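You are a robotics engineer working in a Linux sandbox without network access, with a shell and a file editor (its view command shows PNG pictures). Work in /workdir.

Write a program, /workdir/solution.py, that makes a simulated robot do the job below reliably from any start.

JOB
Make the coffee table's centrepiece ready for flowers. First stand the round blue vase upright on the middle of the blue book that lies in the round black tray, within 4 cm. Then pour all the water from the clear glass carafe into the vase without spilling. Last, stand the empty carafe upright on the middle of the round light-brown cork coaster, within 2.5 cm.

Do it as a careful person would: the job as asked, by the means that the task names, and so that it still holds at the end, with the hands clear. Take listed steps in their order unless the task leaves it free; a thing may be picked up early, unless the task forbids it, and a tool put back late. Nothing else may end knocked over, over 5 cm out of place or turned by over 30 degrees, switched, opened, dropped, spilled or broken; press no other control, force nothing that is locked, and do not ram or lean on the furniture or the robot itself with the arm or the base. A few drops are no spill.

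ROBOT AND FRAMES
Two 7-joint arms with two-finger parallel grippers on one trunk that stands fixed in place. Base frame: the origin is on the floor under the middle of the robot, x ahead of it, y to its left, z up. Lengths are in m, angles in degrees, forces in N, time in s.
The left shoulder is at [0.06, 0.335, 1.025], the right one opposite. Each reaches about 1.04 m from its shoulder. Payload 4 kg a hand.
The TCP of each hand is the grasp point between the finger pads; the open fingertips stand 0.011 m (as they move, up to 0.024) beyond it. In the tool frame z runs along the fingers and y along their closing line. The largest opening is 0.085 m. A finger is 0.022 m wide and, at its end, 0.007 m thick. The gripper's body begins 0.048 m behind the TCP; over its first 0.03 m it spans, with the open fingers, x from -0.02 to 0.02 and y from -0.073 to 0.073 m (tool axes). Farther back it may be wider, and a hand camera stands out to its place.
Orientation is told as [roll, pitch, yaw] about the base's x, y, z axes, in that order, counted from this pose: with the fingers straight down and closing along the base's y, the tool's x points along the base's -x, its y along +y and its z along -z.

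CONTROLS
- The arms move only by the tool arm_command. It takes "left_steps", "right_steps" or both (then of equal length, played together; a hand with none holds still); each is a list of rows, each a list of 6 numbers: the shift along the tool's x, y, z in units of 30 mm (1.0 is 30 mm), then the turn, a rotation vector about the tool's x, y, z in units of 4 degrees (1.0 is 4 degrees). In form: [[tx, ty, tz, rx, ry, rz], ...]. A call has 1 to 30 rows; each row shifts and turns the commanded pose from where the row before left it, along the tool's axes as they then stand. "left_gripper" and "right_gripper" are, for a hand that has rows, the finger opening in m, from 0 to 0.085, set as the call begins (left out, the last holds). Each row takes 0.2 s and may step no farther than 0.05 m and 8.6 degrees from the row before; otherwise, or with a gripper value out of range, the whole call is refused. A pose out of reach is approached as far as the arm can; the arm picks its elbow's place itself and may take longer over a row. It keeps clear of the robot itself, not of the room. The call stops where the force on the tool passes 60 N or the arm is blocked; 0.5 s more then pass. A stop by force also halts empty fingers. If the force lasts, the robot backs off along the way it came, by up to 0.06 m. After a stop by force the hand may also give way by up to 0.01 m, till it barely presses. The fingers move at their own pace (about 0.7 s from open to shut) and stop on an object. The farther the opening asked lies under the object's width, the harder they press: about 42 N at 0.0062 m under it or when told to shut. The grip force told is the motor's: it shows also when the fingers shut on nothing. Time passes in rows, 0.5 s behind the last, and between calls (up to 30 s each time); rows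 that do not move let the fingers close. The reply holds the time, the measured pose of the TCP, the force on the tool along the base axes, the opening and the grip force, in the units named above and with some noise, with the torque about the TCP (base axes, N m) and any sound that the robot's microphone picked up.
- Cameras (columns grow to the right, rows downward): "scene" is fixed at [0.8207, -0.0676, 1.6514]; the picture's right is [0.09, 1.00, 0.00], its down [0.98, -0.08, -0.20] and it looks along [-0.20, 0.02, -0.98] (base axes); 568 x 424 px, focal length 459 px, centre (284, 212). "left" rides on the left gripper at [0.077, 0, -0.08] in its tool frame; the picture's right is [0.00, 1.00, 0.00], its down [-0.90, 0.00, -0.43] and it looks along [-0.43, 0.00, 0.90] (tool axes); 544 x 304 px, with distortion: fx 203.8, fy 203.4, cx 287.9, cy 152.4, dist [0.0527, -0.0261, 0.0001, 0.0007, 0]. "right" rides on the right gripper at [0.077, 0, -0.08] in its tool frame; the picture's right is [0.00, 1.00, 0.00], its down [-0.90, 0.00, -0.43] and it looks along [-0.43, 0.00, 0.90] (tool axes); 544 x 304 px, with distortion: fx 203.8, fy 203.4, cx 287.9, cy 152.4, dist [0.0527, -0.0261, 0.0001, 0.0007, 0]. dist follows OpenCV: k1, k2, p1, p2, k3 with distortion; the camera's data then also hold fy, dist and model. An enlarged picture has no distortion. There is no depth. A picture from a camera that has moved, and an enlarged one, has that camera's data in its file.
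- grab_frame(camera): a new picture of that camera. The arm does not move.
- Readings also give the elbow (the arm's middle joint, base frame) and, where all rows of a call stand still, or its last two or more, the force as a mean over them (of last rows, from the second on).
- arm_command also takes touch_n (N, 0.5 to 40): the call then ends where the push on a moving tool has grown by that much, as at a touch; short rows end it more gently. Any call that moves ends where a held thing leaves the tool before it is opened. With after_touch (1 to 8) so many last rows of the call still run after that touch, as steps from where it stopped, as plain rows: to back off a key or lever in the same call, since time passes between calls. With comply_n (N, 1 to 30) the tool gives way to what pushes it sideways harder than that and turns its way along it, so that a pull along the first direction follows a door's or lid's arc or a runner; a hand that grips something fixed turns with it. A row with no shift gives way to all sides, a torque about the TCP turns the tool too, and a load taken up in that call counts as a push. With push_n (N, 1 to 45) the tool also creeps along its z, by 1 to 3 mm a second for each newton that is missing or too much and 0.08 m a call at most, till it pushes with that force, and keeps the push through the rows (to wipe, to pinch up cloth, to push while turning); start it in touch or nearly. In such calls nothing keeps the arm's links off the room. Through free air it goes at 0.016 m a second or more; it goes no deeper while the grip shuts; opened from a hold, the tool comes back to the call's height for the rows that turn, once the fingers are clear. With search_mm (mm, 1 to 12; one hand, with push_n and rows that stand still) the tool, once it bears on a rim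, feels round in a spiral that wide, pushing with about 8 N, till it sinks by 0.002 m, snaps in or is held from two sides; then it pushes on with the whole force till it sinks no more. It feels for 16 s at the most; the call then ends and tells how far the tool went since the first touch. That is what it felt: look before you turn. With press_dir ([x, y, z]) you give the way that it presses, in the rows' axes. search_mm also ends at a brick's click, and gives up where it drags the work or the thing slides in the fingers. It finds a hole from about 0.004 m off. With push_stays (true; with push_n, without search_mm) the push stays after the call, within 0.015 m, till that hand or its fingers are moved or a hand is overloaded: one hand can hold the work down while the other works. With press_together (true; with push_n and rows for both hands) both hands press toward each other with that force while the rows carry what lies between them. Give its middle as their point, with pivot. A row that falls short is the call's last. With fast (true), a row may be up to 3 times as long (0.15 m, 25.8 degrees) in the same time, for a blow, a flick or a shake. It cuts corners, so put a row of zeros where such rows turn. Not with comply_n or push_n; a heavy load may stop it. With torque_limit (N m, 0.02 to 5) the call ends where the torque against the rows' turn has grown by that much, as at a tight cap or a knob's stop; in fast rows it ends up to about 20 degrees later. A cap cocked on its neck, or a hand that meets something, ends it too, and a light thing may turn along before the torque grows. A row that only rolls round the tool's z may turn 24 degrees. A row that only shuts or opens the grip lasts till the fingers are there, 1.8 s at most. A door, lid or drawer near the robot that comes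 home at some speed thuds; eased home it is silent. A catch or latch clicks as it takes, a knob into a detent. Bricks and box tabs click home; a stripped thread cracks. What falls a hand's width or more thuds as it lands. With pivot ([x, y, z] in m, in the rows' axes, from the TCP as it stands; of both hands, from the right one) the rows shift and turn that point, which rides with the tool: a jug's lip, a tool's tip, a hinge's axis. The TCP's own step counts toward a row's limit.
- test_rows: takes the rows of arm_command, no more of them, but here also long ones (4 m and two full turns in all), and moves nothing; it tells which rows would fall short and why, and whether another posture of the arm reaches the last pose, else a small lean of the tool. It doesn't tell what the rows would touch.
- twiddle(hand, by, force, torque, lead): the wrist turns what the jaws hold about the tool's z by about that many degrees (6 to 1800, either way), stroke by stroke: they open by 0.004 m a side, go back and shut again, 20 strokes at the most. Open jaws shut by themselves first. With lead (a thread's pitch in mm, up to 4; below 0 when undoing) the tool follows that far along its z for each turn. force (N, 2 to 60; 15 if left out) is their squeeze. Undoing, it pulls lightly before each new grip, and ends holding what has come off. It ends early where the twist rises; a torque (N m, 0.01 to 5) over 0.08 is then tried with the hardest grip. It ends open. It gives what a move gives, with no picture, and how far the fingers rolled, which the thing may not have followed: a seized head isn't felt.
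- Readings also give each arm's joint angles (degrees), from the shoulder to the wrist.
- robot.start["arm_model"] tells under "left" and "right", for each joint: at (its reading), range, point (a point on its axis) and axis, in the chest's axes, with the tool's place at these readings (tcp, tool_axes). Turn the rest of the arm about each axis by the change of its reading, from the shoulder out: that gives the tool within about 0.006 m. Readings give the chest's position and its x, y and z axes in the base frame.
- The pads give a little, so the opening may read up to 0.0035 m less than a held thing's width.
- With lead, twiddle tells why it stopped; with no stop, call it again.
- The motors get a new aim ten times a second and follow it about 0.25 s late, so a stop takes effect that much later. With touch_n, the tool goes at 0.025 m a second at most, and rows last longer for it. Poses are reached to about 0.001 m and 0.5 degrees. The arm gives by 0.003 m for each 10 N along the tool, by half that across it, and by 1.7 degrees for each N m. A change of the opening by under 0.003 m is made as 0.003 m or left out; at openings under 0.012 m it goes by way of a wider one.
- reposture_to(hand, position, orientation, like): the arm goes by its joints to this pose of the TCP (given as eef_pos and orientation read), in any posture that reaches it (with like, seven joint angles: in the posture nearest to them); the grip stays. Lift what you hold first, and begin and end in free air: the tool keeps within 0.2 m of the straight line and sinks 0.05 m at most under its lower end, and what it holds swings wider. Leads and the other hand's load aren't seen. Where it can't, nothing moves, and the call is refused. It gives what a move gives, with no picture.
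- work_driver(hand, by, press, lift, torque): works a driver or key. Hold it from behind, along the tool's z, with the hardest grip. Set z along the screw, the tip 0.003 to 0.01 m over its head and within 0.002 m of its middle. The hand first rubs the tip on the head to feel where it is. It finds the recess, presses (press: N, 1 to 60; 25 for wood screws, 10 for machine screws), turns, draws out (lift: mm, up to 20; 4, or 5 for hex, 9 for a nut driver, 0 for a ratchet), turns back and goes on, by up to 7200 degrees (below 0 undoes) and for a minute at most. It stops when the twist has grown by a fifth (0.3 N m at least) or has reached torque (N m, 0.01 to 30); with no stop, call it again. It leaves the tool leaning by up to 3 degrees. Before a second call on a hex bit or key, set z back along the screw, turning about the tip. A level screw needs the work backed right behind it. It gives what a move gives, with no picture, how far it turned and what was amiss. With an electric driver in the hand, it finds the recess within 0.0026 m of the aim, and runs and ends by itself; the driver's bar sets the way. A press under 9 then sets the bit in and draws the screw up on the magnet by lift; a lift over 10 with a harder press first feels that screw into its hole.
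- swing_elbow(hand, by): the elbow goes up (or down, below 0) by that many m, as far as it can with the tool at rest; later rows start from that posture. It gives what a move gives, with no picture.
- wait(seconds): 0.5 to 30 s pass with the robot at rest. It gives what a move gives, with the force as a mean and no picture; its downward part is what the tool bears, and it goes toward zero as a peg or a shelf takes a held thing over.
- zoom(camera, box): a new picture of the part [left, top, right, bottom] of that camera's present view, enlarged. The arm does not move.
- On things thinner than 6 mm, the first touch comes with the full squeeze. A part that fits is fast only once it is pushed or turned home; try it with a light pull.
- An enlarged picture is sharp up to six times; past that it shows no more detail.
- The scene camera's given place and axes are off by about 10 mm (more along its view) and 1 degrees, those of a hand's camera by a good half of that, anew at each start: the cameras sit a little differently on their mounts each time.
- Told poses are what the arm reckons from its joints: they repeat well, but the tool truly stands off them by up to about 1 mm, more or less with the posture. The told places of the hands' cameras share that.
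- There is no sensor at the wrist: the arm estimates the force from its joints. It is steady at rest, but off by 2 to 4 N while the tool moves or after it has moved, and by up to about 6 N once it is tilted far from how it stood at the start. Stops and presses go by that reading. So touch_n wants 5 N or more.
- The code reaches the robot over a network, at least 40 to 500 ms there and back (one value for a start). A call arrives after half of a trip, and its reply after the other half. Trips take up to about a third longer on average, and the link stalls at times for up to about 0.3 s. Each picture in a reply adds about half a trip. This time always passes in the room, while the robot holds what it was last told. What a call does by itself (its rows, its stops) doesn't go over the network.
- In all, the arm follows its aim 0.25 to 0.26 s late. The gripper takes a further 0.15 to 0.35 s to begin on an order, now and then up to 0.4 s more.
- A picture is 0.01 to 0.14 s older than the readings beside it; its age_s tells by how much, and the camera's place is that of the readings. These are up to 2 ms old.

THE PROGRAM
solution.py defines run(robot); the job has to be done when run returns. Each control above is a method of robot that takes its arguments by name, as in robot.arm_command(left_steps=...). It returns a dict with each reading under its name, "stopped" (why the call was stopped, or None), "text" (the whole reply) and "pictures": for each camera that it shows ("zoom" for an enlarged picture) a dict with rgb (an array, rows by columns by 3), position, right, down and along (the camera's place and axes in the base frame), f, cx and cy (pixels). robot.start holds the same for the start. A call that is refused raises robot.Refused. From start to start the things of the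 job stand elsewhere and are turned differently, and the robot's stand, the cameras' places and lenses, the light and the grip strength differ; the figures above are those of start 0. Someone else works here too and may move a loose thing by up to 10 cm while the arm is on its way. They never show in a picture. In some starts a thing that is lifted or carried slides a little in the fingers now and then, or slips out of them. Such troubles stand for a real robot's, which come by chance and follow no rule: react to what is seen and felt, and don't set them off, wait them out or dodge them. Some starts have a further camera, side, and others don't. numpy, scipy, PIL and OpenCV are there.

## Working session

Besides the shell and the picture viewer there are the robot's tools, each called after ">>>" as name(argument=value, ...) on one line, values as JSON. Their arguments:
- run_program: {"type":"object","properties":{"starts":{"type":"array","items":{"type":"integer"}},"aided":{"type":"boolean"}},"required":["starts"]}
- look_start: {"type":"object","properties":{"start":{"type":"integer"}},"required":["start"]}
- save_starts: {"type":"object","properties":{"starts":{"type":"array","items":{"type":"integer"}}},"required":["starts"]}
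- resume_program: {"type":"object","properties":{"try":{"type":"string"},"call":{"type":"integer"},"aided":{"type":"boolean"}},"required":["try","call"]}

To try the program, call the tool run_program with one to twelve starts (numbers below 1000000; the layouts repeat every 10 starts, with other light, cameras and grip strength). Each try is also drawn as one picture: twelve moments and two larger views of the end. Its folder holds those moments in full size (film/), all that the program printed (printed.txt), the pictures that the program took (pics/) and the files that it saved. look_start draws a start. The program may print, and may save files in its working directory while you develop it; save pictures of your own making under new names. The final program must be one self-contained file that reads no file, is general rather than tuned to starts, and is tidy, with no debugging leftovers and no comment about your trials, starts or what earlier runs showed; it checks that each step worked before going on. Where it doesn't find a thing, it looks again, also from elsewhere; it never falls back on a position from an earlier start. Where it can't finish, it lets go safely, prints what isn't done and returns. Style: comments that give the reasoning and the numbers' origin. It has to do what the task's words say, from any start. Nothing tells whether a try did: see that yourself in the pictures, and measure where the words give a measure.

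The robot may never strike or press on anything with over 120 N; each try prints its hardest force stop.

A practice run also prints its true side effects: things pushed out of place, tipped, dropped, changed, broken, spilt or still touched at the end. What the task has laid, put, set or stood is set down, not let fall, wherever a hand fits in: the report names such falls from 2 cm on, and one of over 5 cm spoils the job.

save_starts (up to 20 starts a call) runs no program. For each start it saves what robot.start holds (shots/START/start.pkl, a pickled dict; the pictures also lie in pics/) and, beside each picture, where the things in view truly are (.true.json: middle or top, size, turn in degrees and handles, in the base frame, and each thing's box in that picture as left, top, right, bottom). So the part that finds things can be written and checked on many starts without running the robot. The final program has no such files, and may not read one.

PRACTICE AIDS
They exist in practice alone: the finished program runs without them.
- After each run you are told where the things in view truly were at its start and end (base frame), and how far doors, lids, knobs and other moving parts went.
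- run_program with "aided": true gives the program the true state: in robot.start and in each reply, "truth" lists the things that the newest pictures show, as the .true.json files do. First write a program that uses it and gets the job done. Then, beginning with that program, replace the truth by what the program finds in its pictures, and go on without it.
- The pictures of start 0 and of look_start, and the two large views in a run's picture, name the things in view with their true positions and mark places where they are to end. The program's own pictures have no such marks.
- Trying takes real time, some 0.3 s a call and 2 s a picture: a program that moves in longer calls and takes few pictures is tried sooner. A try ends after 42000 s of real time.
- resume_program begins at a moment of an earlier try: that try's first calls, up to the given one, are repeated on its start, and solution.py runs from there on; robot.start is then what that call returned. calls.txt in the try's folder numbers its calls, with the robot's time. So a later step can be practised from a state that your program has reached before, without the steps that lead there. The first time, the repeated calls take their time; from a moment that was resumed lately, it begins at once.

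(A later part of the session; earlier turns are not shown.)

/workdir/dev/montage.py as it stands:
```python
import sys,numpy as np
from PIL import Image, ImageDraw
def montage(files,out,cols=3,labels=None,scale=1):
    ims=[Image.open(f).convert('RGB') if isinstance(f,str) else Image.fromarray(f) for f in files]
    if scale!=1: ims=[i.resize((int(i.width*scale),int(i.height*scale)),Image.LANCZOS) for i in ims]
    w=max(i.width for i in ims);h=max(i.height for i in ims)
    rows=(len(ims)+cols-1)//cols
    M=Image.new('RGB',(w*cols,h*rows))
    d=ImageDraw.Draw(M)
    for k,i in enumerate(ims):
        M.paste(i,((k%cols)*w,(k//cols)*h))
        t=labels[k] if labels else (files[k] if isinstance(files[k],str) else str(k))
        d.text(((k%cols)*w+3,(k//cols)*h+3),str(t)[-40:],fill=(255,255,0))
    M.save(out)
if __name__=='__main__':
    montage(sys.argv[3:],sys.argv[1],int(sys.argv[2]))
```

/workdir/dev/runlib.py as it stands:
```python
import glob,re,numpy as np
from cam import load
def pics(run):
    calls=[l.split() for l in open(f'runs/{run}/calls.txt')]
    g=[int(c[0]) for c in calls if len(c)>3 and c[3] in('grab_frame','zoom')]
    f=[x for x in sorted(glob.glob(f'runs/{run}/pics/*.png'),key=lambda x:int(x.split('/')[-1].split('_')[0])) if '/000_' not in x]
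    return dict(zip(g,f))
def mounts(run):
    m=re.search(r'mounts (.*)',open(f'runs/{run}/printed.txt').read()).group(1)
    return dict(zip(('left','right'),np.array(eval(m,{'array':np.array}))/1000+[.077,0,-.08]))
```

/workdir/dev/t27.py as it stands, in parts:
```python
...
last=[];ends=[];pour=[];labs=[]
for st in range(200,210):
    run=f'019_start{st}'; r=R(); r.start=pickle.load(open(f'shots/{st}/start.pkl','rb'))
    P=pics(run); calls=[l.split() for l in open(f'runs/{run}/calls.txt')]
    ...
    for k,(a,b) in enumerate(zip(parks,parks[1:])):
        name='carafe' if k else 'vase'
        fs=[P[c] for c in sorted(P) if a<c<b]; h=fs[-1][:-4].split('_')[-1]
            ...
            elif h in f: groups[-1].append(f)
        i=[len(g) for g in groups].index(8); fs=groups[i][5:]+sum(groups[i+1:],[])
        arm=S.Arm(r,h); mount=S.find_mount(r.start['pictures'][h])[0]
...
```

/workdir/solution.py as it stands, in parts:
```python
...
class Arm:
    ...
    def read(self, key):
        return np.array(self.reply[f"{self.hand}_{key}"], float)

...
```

View /tmp/e1.png

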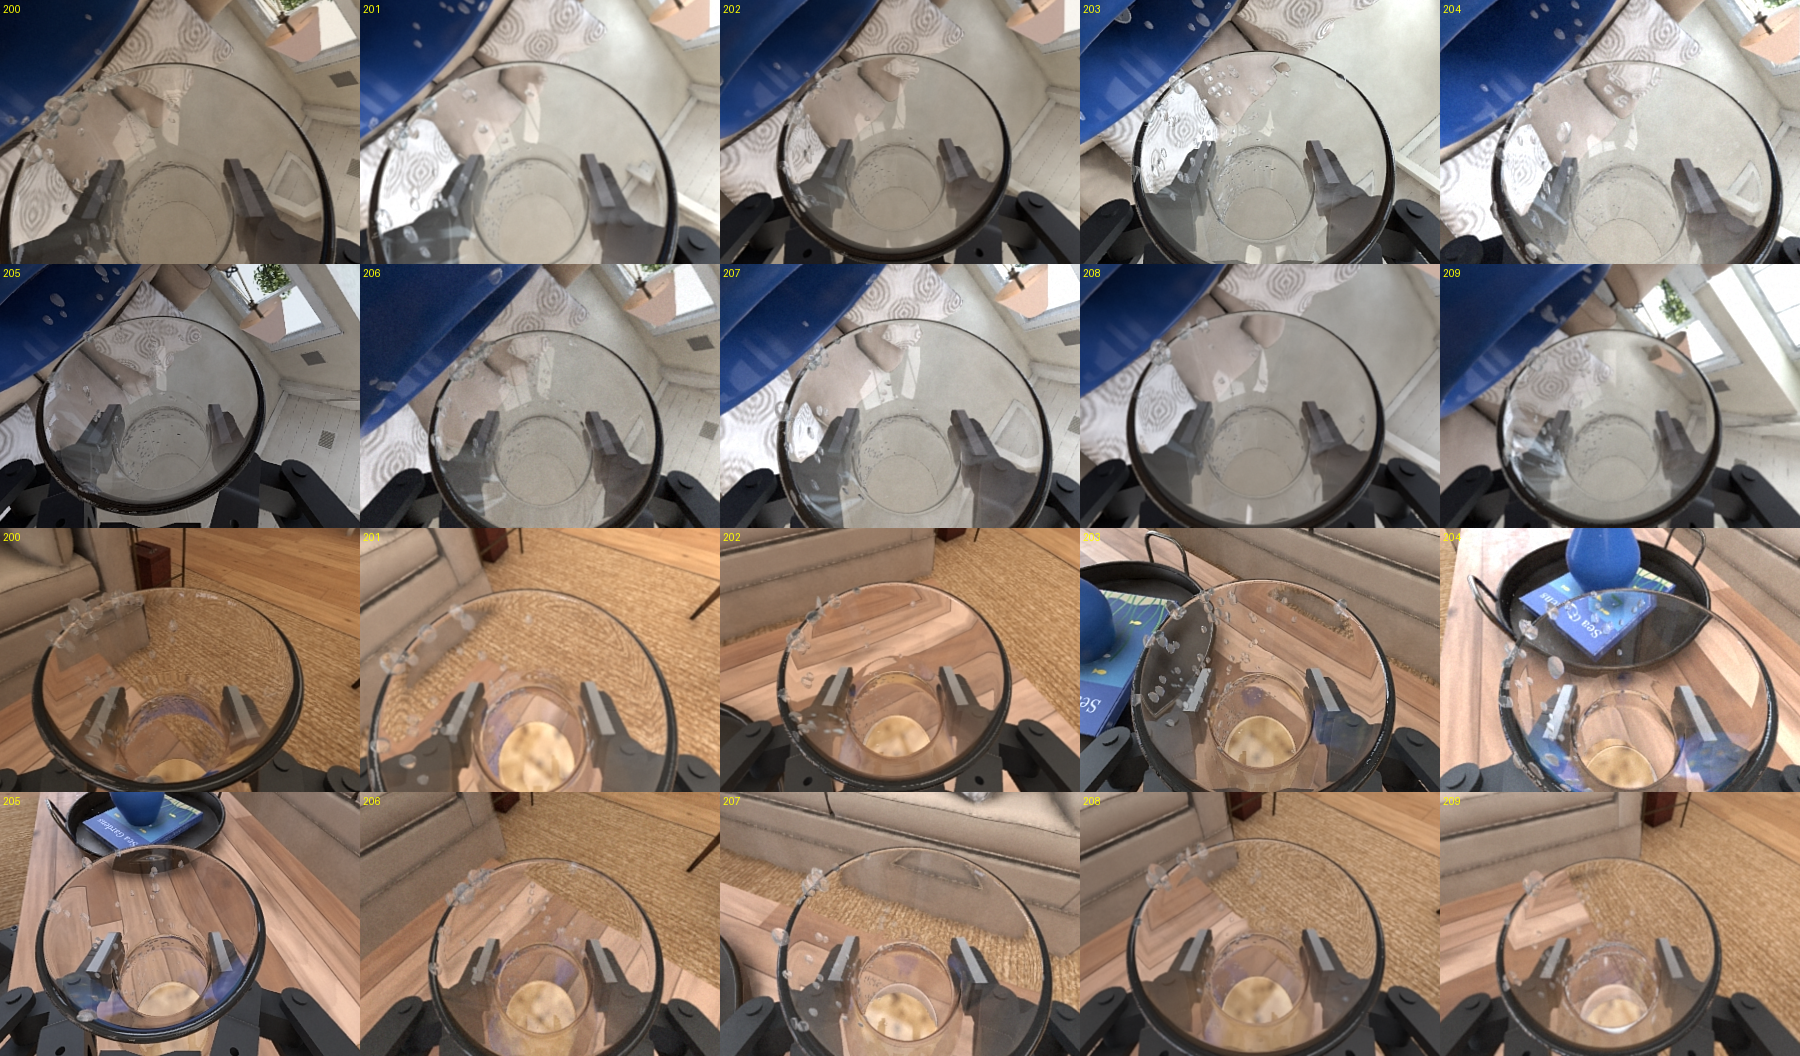

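View /tmp/e2.png

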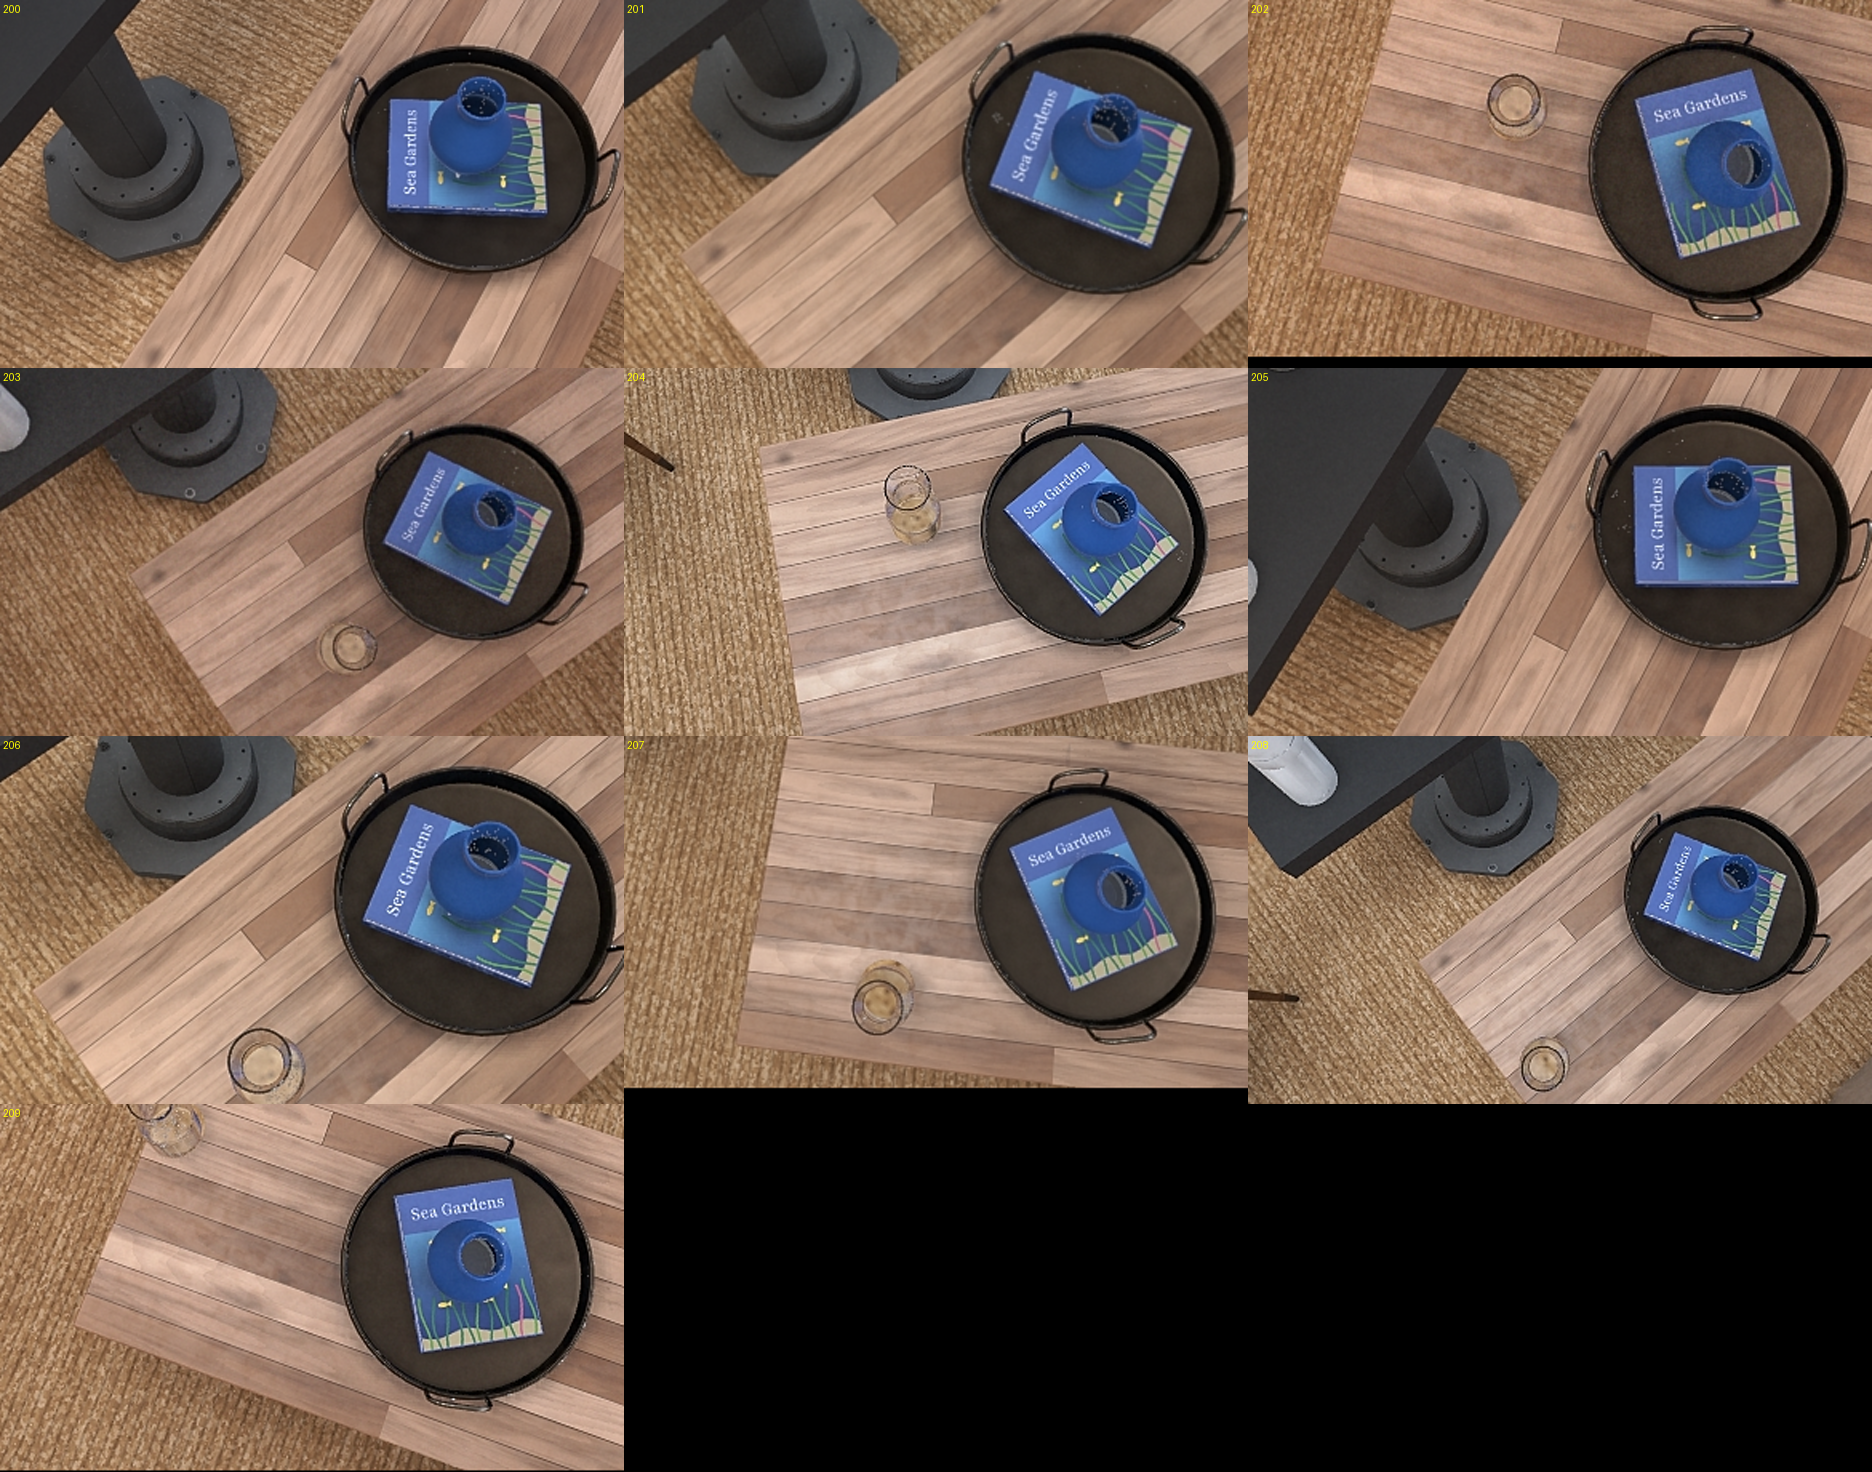

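>>> run_program(starts=[48210,913571,7342,265983,1204,530465,88136,4417,671028,39059], aided=false)

```text
start 48210: the program ran to its end; ended at 255 s after 120 calls; force stops 0; side effects: none; picture: runs/021_start48210/film.png
truly, at the start (base frame, m): round vase middle [0.629, -0.159, 0.525], turned -14.0 degrees; hardback book middle [0.695, 0.2, 0.446], turned 28.0 degrees; carafe middle [0.909, -0.22, 0.555], turned 162.0 degrees; coaster middle [0.722, -0.349, 0.433], turned 41.0 degrees
truly, at the end (base frame, m): round vase middle [0.692, 0.195, 0.552], turned 16.0 degrees; hardback book middle [0.695, 0.2, 0.446], turned 28.0 degrees; carafe middle [0.72, -0.349, 0.561], turned 82.0 degrees; coaster middle [0.722, -0.349, 0.433], turned 41.0 degrees
truly, parts that move: blue book cover turns from 0 (shut) to 178 (open) degrees: -0 at the start, -0 to -0 on the way, -0 at the end
Trouble: the vase has slid in the fingers.
Done: the vase is on the book, filled, and the carafe on the coaster.

start 913571: the program ran to its end; ended at 186 s after 96 calls; force stops 0; side effects: none; picture: runs/021_start913571/film.png
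truly, at the start (base frame, m): round vase middle [0.504, -0.16, 0.525], turned 120.0 degrees; hardback book middle [0.595, 0.235, 0.446], turned 28.0 degrees; carafe middle [0.716, -0.093, 0.555], turned 74.0 degrees; coaster middle [0.737, -0.287, 0.433], turned 140.0 degrees
truly, at the end (base frame, m): round vase middle [0.593, 0.23, 0.552], turned -173.0 degrees; hardback book middle [0.595, 0.235, 0.446], turned 28.0 degrees; carafe middle [0.731, -0.288, 0.561], turned -32.0 degrees; coaster middle [0.737, -0.287, 0.433], turned 140.0 degrees
truly, parts that move: blue book cover turns from 0 (shut) to 178 (open) degrees: -0 at the start, -0 to -0 on the way, -0 at the end
Done: the vase is on the book, filled, and the carafe on the coaster.

start 7342: the program ran to its end; ended at 169 s after 90 calls; force stops 0; side effects: none; picture: runs/021_start7342/film.png
truly, at the start (base frame, m): round vase middle [0.493, -0.318, 0.525], turned -167.0 degrees; hardback book middle [0.611, 0.2, 0.446], turned 28.0 degrees; carafe middle [0.667, -0.294, 0.555], turned -27.0 degrees; coaster middle [0.608, -0.149, 0.433], turned 23.0 degrees
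truly, at the end (base frame, m): round vase middle [0.613, 0.198, 0.552], turned -150.0 degrees; hardback book middle [0.611, 0.2, 0.446], turned 28.0 degrees; carafe middle [0.604, -0.149, 0.561], turned -89.0 degrees; coaster middle [0.608, -0.149, 0.433], turned 22.0 degrees
truly, parts that move: blue book cover turns from 0 (shut) to 178 (open) degrees: -0 at the start, -0 to -0 on the way, -0 at the end
Done: the vase is on the book, filled, and the carafe on the coaster.

start 265983: the program ran to its end; ended at 214 s after 121 calls; force stops 0; side effects: none; picture: runs/021_start265983/film.png
truly, at the start (base frame, m): round vase middle [0.406, -0.227, 0.525], turned -48.0 degrees; hardback book middle [0.645, 0.289, 0.446], turned 28.0 degrees; carafe middle [0.865, -0.214, 0.555], turned -12.0 degrees; coaster middle [0.698, -0.054, 0.433], turned 126.0 degrees
truly, at the end (base frame, m): round vase middle [0.649, 0.292, 0.552], turned 36.0 degrees; hardback book middle [0.645, 0.289, 0.446], turned 28.0 degrees; carafe middle [0.7, -0.05, 0.561], turned 28.0 degrees; coaster middle [0.698, -0.054, 0.433], turned 126.0 degrees
truly, parts that move: blue book cover turns from 0 (shut) to 178 (open) degrees: -0 at the start, -0 to -0 on the way, -0 at the end
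Trouble: the carafe has slid in the fingers.
Done: the vase is on the book, filled, and the carafe on the coaster.

start 1204: the program ran to its end; ended at 184 s after 90 calls; force stops 0; side effects: none; picture: runs/021_start1204/film.png
truly, at the start (base frame, m): round vase middle [0.475, -0.333, 0.525], turned 102.0 degrees; hardback book middle [0.645, 0.205, 0.446], turned 28.0 degrees; carafe middle [0.919, -0.135, 0.555], turned 24.0 degrees; coaster middle [0.548, -0.121, 0.433], turned -8.0 degrees
truly, at the end (base frame, m): round vase middle [0.651, 0.202, 0.552], turned 99.0 degrees; hardback book middle [0.645, 0.205, 0.446], turned 28.0 degrees; carafe middle [0.552, -0.117, 0.561], turned 65.0 degrees; coaster middle [0.548, -0.121, 0.433], turned -8.0 degrees
truly, parts that move: blue book cover turns from 0 (shut) to 178 (open) degrees: -0 at the start, -0 to -0 on the way, -0 at the end
Done: the vase is on the book, filled, and the carafe on the coaster.

start 530465: the program ran to its end; ended at 206 s after 131 calls; force stops 0; side effects: none; picture: runs/021_start530465/film.png
truly, at the start (base frame, m): round vase middle [0.423, -0.18, 0.525], turned 0.0 degrees; hardback book middle [0.585, 0.15, 0.446], turned 28.0 degrees; carafe middle [0.74, -0.343, 0.555], turned 143.0 degrees; coaster middle [0.514, -0.36, 0.433], turned -140.0 degrees
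truly, at the end (base frame, m): round vase middle [0.581, 0.152, 0.552], turned 80.0 degrees; hardback book middle [0.585, 0.15, 0.446], turned 28.0 degrees; carafe middle [0.514, -0.359, 0.561], turned -169.0 degrees; coaster middle [0.514, -0.36, 0.433], turned -140.0 degrees
truly, parts that move: blue book cover turns from 0 (shut) to 178 (open) degrees: -0 at the start, -0 to -0 on the way, -0 at the end
Trouble: the carafe has slid in the fingers.
Done: the vase is on the book, filled, and the carafe on the coaster.

start 88136: the program ran to its end; ended at 178 s after 97 calls; force stops 0; side effects: none; picture: runs/021_start88136/film.png
truly, at the start (base frame, m): round vase middle [0.479, -0.206, 0.525], turned 2.0 degrees; hardback book middle [0.633, 0.15, 0.446], turned 28.0 degrees; carafe middle [0.834, -0.199, 0.555], turned 154.0 degrees; coaster middle [0.653, -0.26, 0.433], turned 25.0 degrees
truly, at the end (base frame, m): round vase middle [0.634, 0.153, 0.552], turned -4.0 degrees; hardback book middle [0.633, 0.15, 0.446], turned 28.0 degrees; carafe middle [0.653, -0.245, 0.561], turned -148.0 degrees; coaster middle [0.653, -0.26, 0.433], turned 25.0 degrees
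truly, parts that move: blue book cover turns from 0 (shut) to 178 (open) degrees: -0 at the start, -0 to -0 on the way, -0 at the end
Done: the vase is on the book, filled, and the carafe on the coaster.

start 4417: the program ran to its end; ended at 200 s after 97 calls; force stops 0; side effects: none; picture: runs/021_start4417/film.png
truly, at the start (base frame, m): round vase middle [0.42, -0.293, 0.525], turned -174.0 degrees; hardback book middle [0.645, 0.098, 0.446], turned 28.0 degrees; carafe middle [0.763, -0.392, 0.555], turned 172.0 degrees; coaster middle [0.847, -0.256, 0.433], turned -25.0 degrees
truly, at the end (base frame, m): round vase middle [0.65, 0.096, 0.552], turned 141.0 degrees; hardback book middle [0.645, 0.098, 0.446], turned 28.0 degrees; carafe middle [0.843, -0.256, 0.561], turned 137.0 degrees; coaster middle [0.848, -0.256, 0.433], turned -25.0 degrees
truly, parts that move: blue book cover turns from 0 (shut) to 178 (open) degrees: -0 at the start, -0 to -0 on the way, -0 at the end
Done: the vase is on the book, filled, and the carafe on the coaster.

start 671028: the program ran to its end; ended at 204 s after 94 calls; force stops 0; side effects: none; picture: runs/021_start671028/film.png
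truly, at the start (base frame, m): round vase middle [0.468, -0.184, 0.525], turned -84.0 degrees; hardback book middle [0.675, 0.2, 0.446], turned 28.0 degrees; carafe middle [0.866, -0.337, 0.555], turned -79.0 degrees; coaster middle [0.71, -0.321, 0.433], turned 101.0 degrees
truly, at the end (base frame, m): round vase middle [0.668, 0.202, 0.552], turned -13.0 degrees; hardback book middle [0.675, 0.2, 0.446], turned 28.0 degrees; carafe middle [0.714, -0.32, 0.561], turned -137.0 degrees; coaster middle [0.71, -0.321, 0.433], turned 101.0 degrees
truly, parts that move: blue book cover turns from 0 (shut) to 178 (open) degrees: -0 at the start, -0 to -0 on the way, -0 at the end
Done: the vase is on the book, filled, and the carafe on the coaster.

start 39059: the program ran to its end; ended at 166 s after 96 calls; force stops 0; side effects: none; picture: runs/021_start39059/film.png
truly, at the start (base frame, m): round vase middle [0.518, 0.035, 0.525], turned 6.0 degrees; hardback book middle [0.645, 0.418, 0.446], turned 28.0 degrees; carafe middle [0.688, 0.037, 0.555], turned -179.0 degrees; coaster middle [0.581, -0.147, 0.433], turned 159.0 degrees
truly, at the end (base frame, m): round vase middle [0.643, 0.414, 0.552], turned 47.0 degrees; hardback book middle [0.645, 0.418, 0.446], turned 28.0 degrees; carafe middle [0.588, -0.147, 0.561], turned -121.0 degrees; coaster middle [0.581, -0.147, 0.433], turned 160.0 degrees
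truly, parts that move: blue book cover turns from 0 (shut) to 178 (open) degrees: -0 at the start, -0 to -0 on the way, -0 at the end
Done: the vase is on the book, filled, and the carafe on the coaster.
```

```bash
cd /workdir && cmp solution.py runs/021_start48210/solution.py && echo same && python3 - <<'E'
s=open('dev/t27.py').read()
s=s.replace("for st in range(200,210):","for st in [48210,913571,7342,265983,1204,530465,88136,4417,671028,39059]:").replace("019_start","021_start")
s=s.replace("name='carafe' if k else 'vase'","name='carafe' if k>(st==48210) else 'vase'")
s=s.replace("i=[len(g) for g in groups].index(8)","i=[len(g)>=7 for g in groups].index(True)")
s=s.replace("/tmp/e1","/tmp/e3").replace("/tmp/e2","/tmp/e4")
open('dev/t28.py','w').write(s)
E
timeout 560 python3 dev/t28.py
```

```text
sameTraceback (most recent call last):
  File "/workdir/dev/t28.py", line 10, in <module>
    run=f'021_start{st}'; r=R(); r.start=pickle.load(open(f'shots/{st}/start.pkl','rb'))
                                                     ~~~~^^^^^^^^^^^^^^^^^^^^^^^^^^^^^^
FileNotFoundError: [Errno 2] No such file or directory: 'shots/48210/start.pkl'
```

>>> save_starts(starts=[48210,913571,7342,265983,1204,530465,88136,4417,671028,39059])

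```text
shots/48210: start.pkl, pics/000_scene.true.json, pics/000_right.true.json, pics/000_left.true.json, pics/000_side.true.json
shots/913571: start.pkl, pics/000_scene.true.json, pics/000_right.true.json, pics/000_left.true.json, pics/000_side.true.json
shots/7342: start.pkl, pics/000_scene.true.json, pics/000_right.true.json, pics/000_left.true.json, pics/000_side.true.json
shots/265983: start.pkl, pics/000_scene.true.json, pics/000_right.true.json, pics/000_left.true.json, pics/000_side.true.json
shots/1204: start.pkl, pics/000_scene.true.json, pics/000_right.true.json, pics/000_left.true.json, pics/000_side.true.json
shots/530465: start.pkl, pics/000_scene.true.json, pics/000_right.true.json, pics/000_left.true.json
shots/88136: start.pkl, pics/000_scene.true.json, pics/000_right.true.json, pics/000_left.true.json, pics/000_side.true.json
shots/4417: start.pkl, pics/000_scene.true.json, pics/000_right.true.json, pics/000_left.true.json
shots/671028: start.pkl, pics/000_scene.true.json, pics/000_right.true.json, pics/000_left.true.json, pics/000_side.true.json
shots/39059: start.pkl, pics/000_scene.true.json, pics/000_right.true.json, pics/000_left.true.json, pics/000_side.true.json
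```

```bash
cd /workdir && timeout 560 python3 dev/t28.py
```

```text
48210 ['vase slid mm/deg [15.5  0.7]', 'vase slid mm/deg [1.8 2.4]', 'carafe slid mm/deg [2.7 3.1]'] waits 4
913571 ['vase slid mm/deg [3.3 1. ]', 'carafe slid mm/deg [2.2 2.1]'] waits 2
7342 ['vase slid mm/deg [13.3  2.6]', 'carafe slid mm/deg [5.5 1.9]'] waits 1
265983 ['vase slid mm/deg [2.  2.2]', 'carafe slid mm/deg [7.3 2.7]', 'carafe slid mm/deg [8.4 6.9]'] waits 4
1204 ['vase slid mm/deg [3.5 0.9]', 'carafe slid mm/deg [1.2 1.5]'] waits 1
530465 ['vase slid mm/deg [12.6  7.5]', 'carafe slid mm/deg [7.8 3.1]', 'carafe slid mm/deg [7.  8.1]'] waits 3
88136 ['vase slid mm/deg [3.1 1.2]', 'carafe slid mm/deg [3. 3.]'] waits 2
4417 ['vase slid mm/deg [3.6 0.8]', 'carafe slid mm/deg [1.7 1.9]'] waits 2
671028 ['vase slid mm/deg [0.6 0.5]', 'carafe slid mm/deg [0.8 2.6]'] waits 2
39059 ['vase slid mm/deg [0.3 1.1]', 'carafe slid mm/deg [2.  3.1]'] waits 2
```

View /tmp/e3.png

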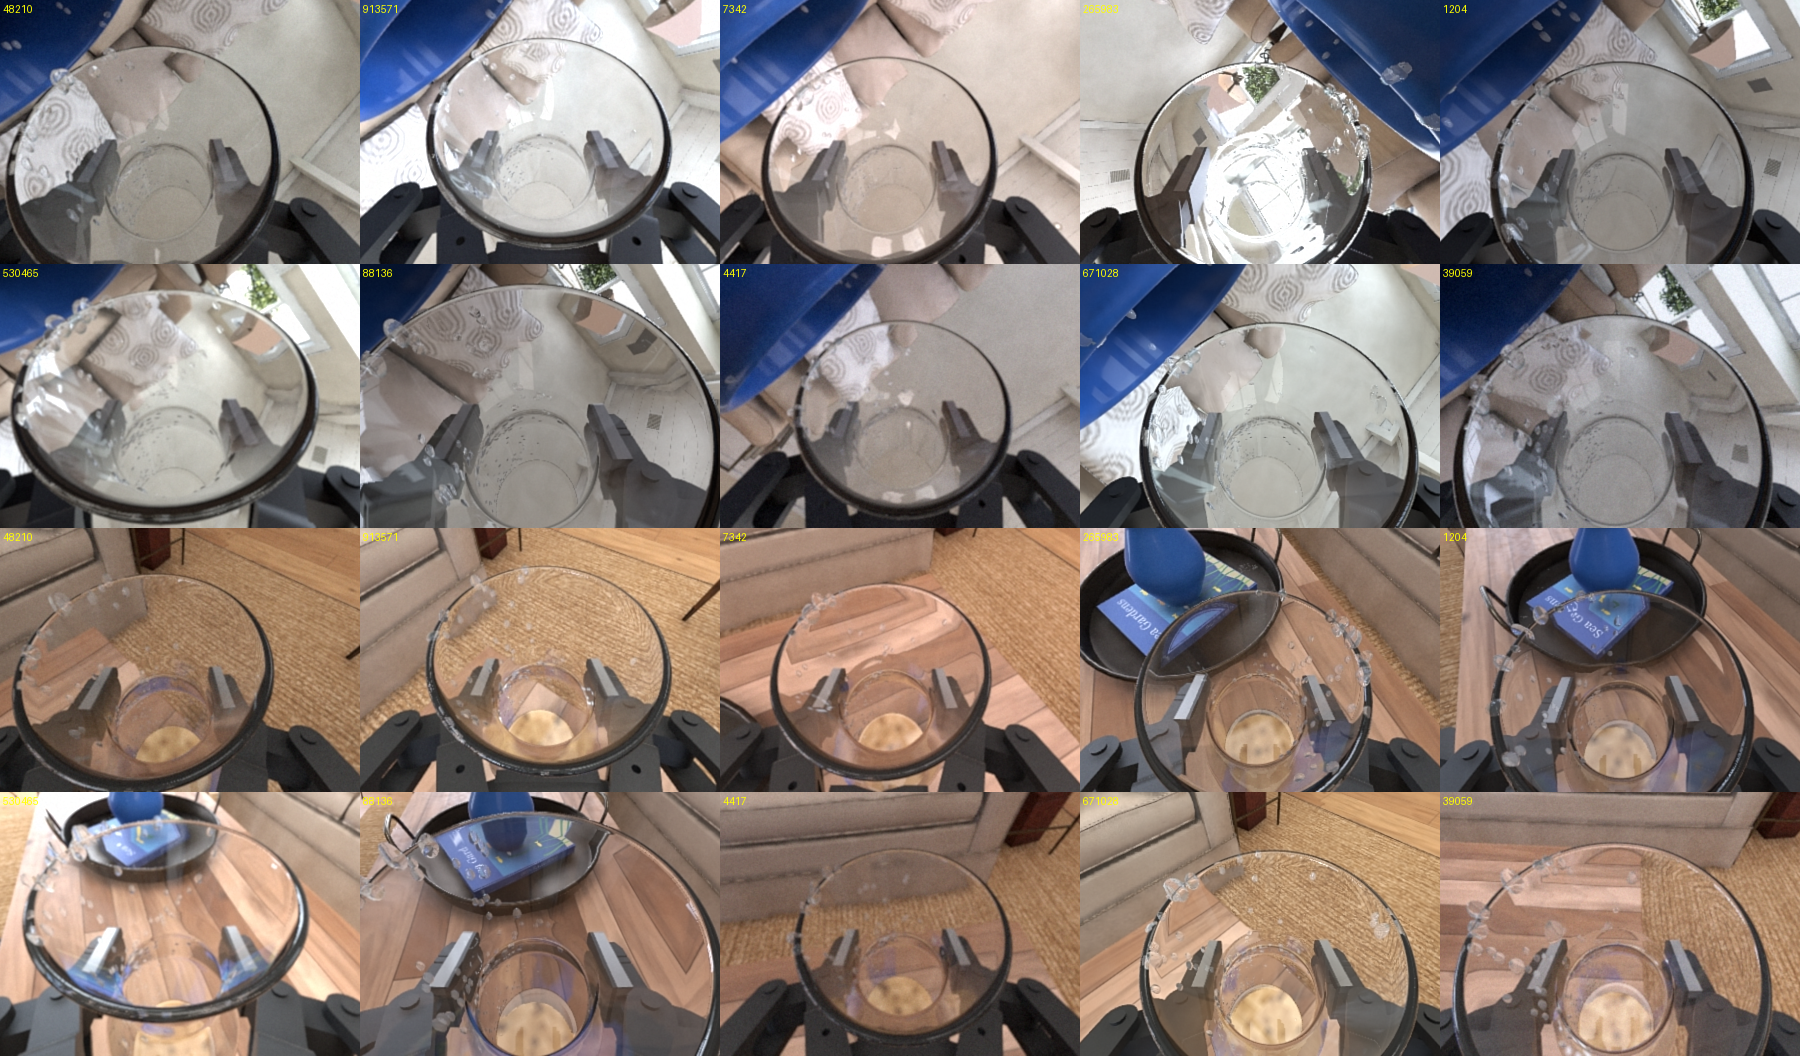

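View /tmp/e4.png

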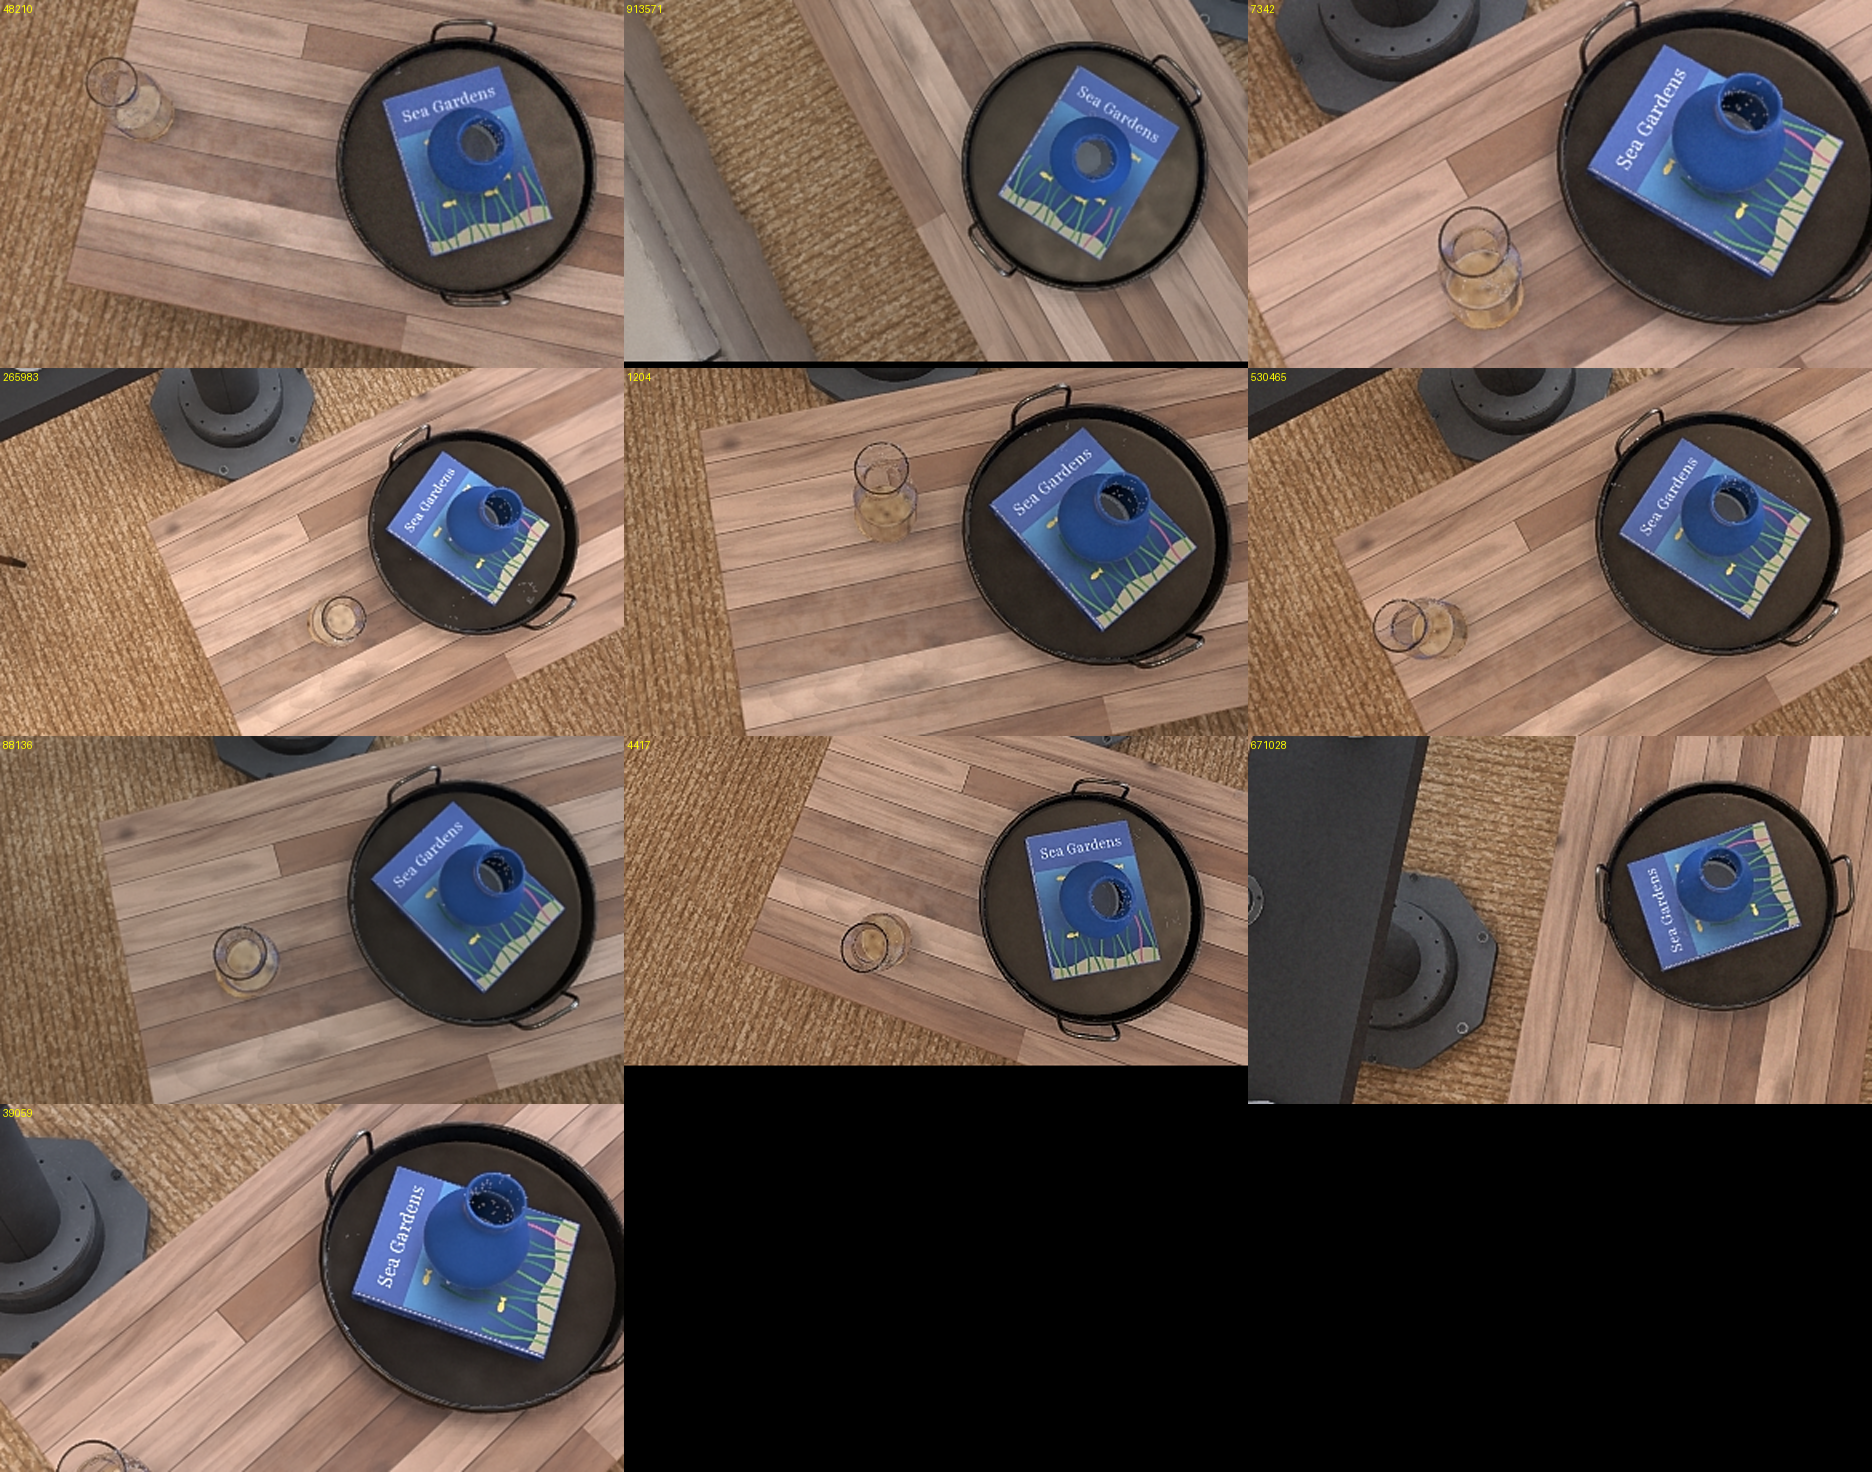

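```bash
cd /workdir && cmp solution.py runs/019_start200/solution.py && cmp solution.py runs/021_start39059/solution.py && echo "identical to tried file" && python3 -m py_compile solution.py && grep -nE '^(import|from) ' solution.py; grep -niE 'truth|[^_a-z]open\(|DRY|pickle|imwrite|\.save|debug|todo' solution.py; grep -n 'print(' solution.py; cat runs/019_*/printed.txt runs/021_*/printed.txt | sort | uniq -c
```

```text
identical to tried file
12:import itertools
14:import cv2
15:import numpy as np
16:from scipy.optimize import least_squares
17:from scipy.spatial.transform import Rotation
1038:            print(f"Something has been moved; looking for the {name} again.")
1115:            print(f"The {base} has been moved; following it.")
1197:                print(f"Trouble: {trouble}.")
1227:                    print("Done: the vase is on the book, filled, and the carafe on the coaster.")
1232:                print(f"Trouble: {trouble}.")
1236:                    print(f"Trouble: {trouble}.")
1238:        print("Not done: " + "; ".join(self.undone() or ["the result could not be checked"]) + ".")
     20 Done: the vase is on the book, filled, and the carafe on the coaster.
      1 Something has been moved; looking for the vase again.
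      2 Trouble: the carafe has slid in the fingers.
      1 Trouble: the vase has slid in the fingers.
```

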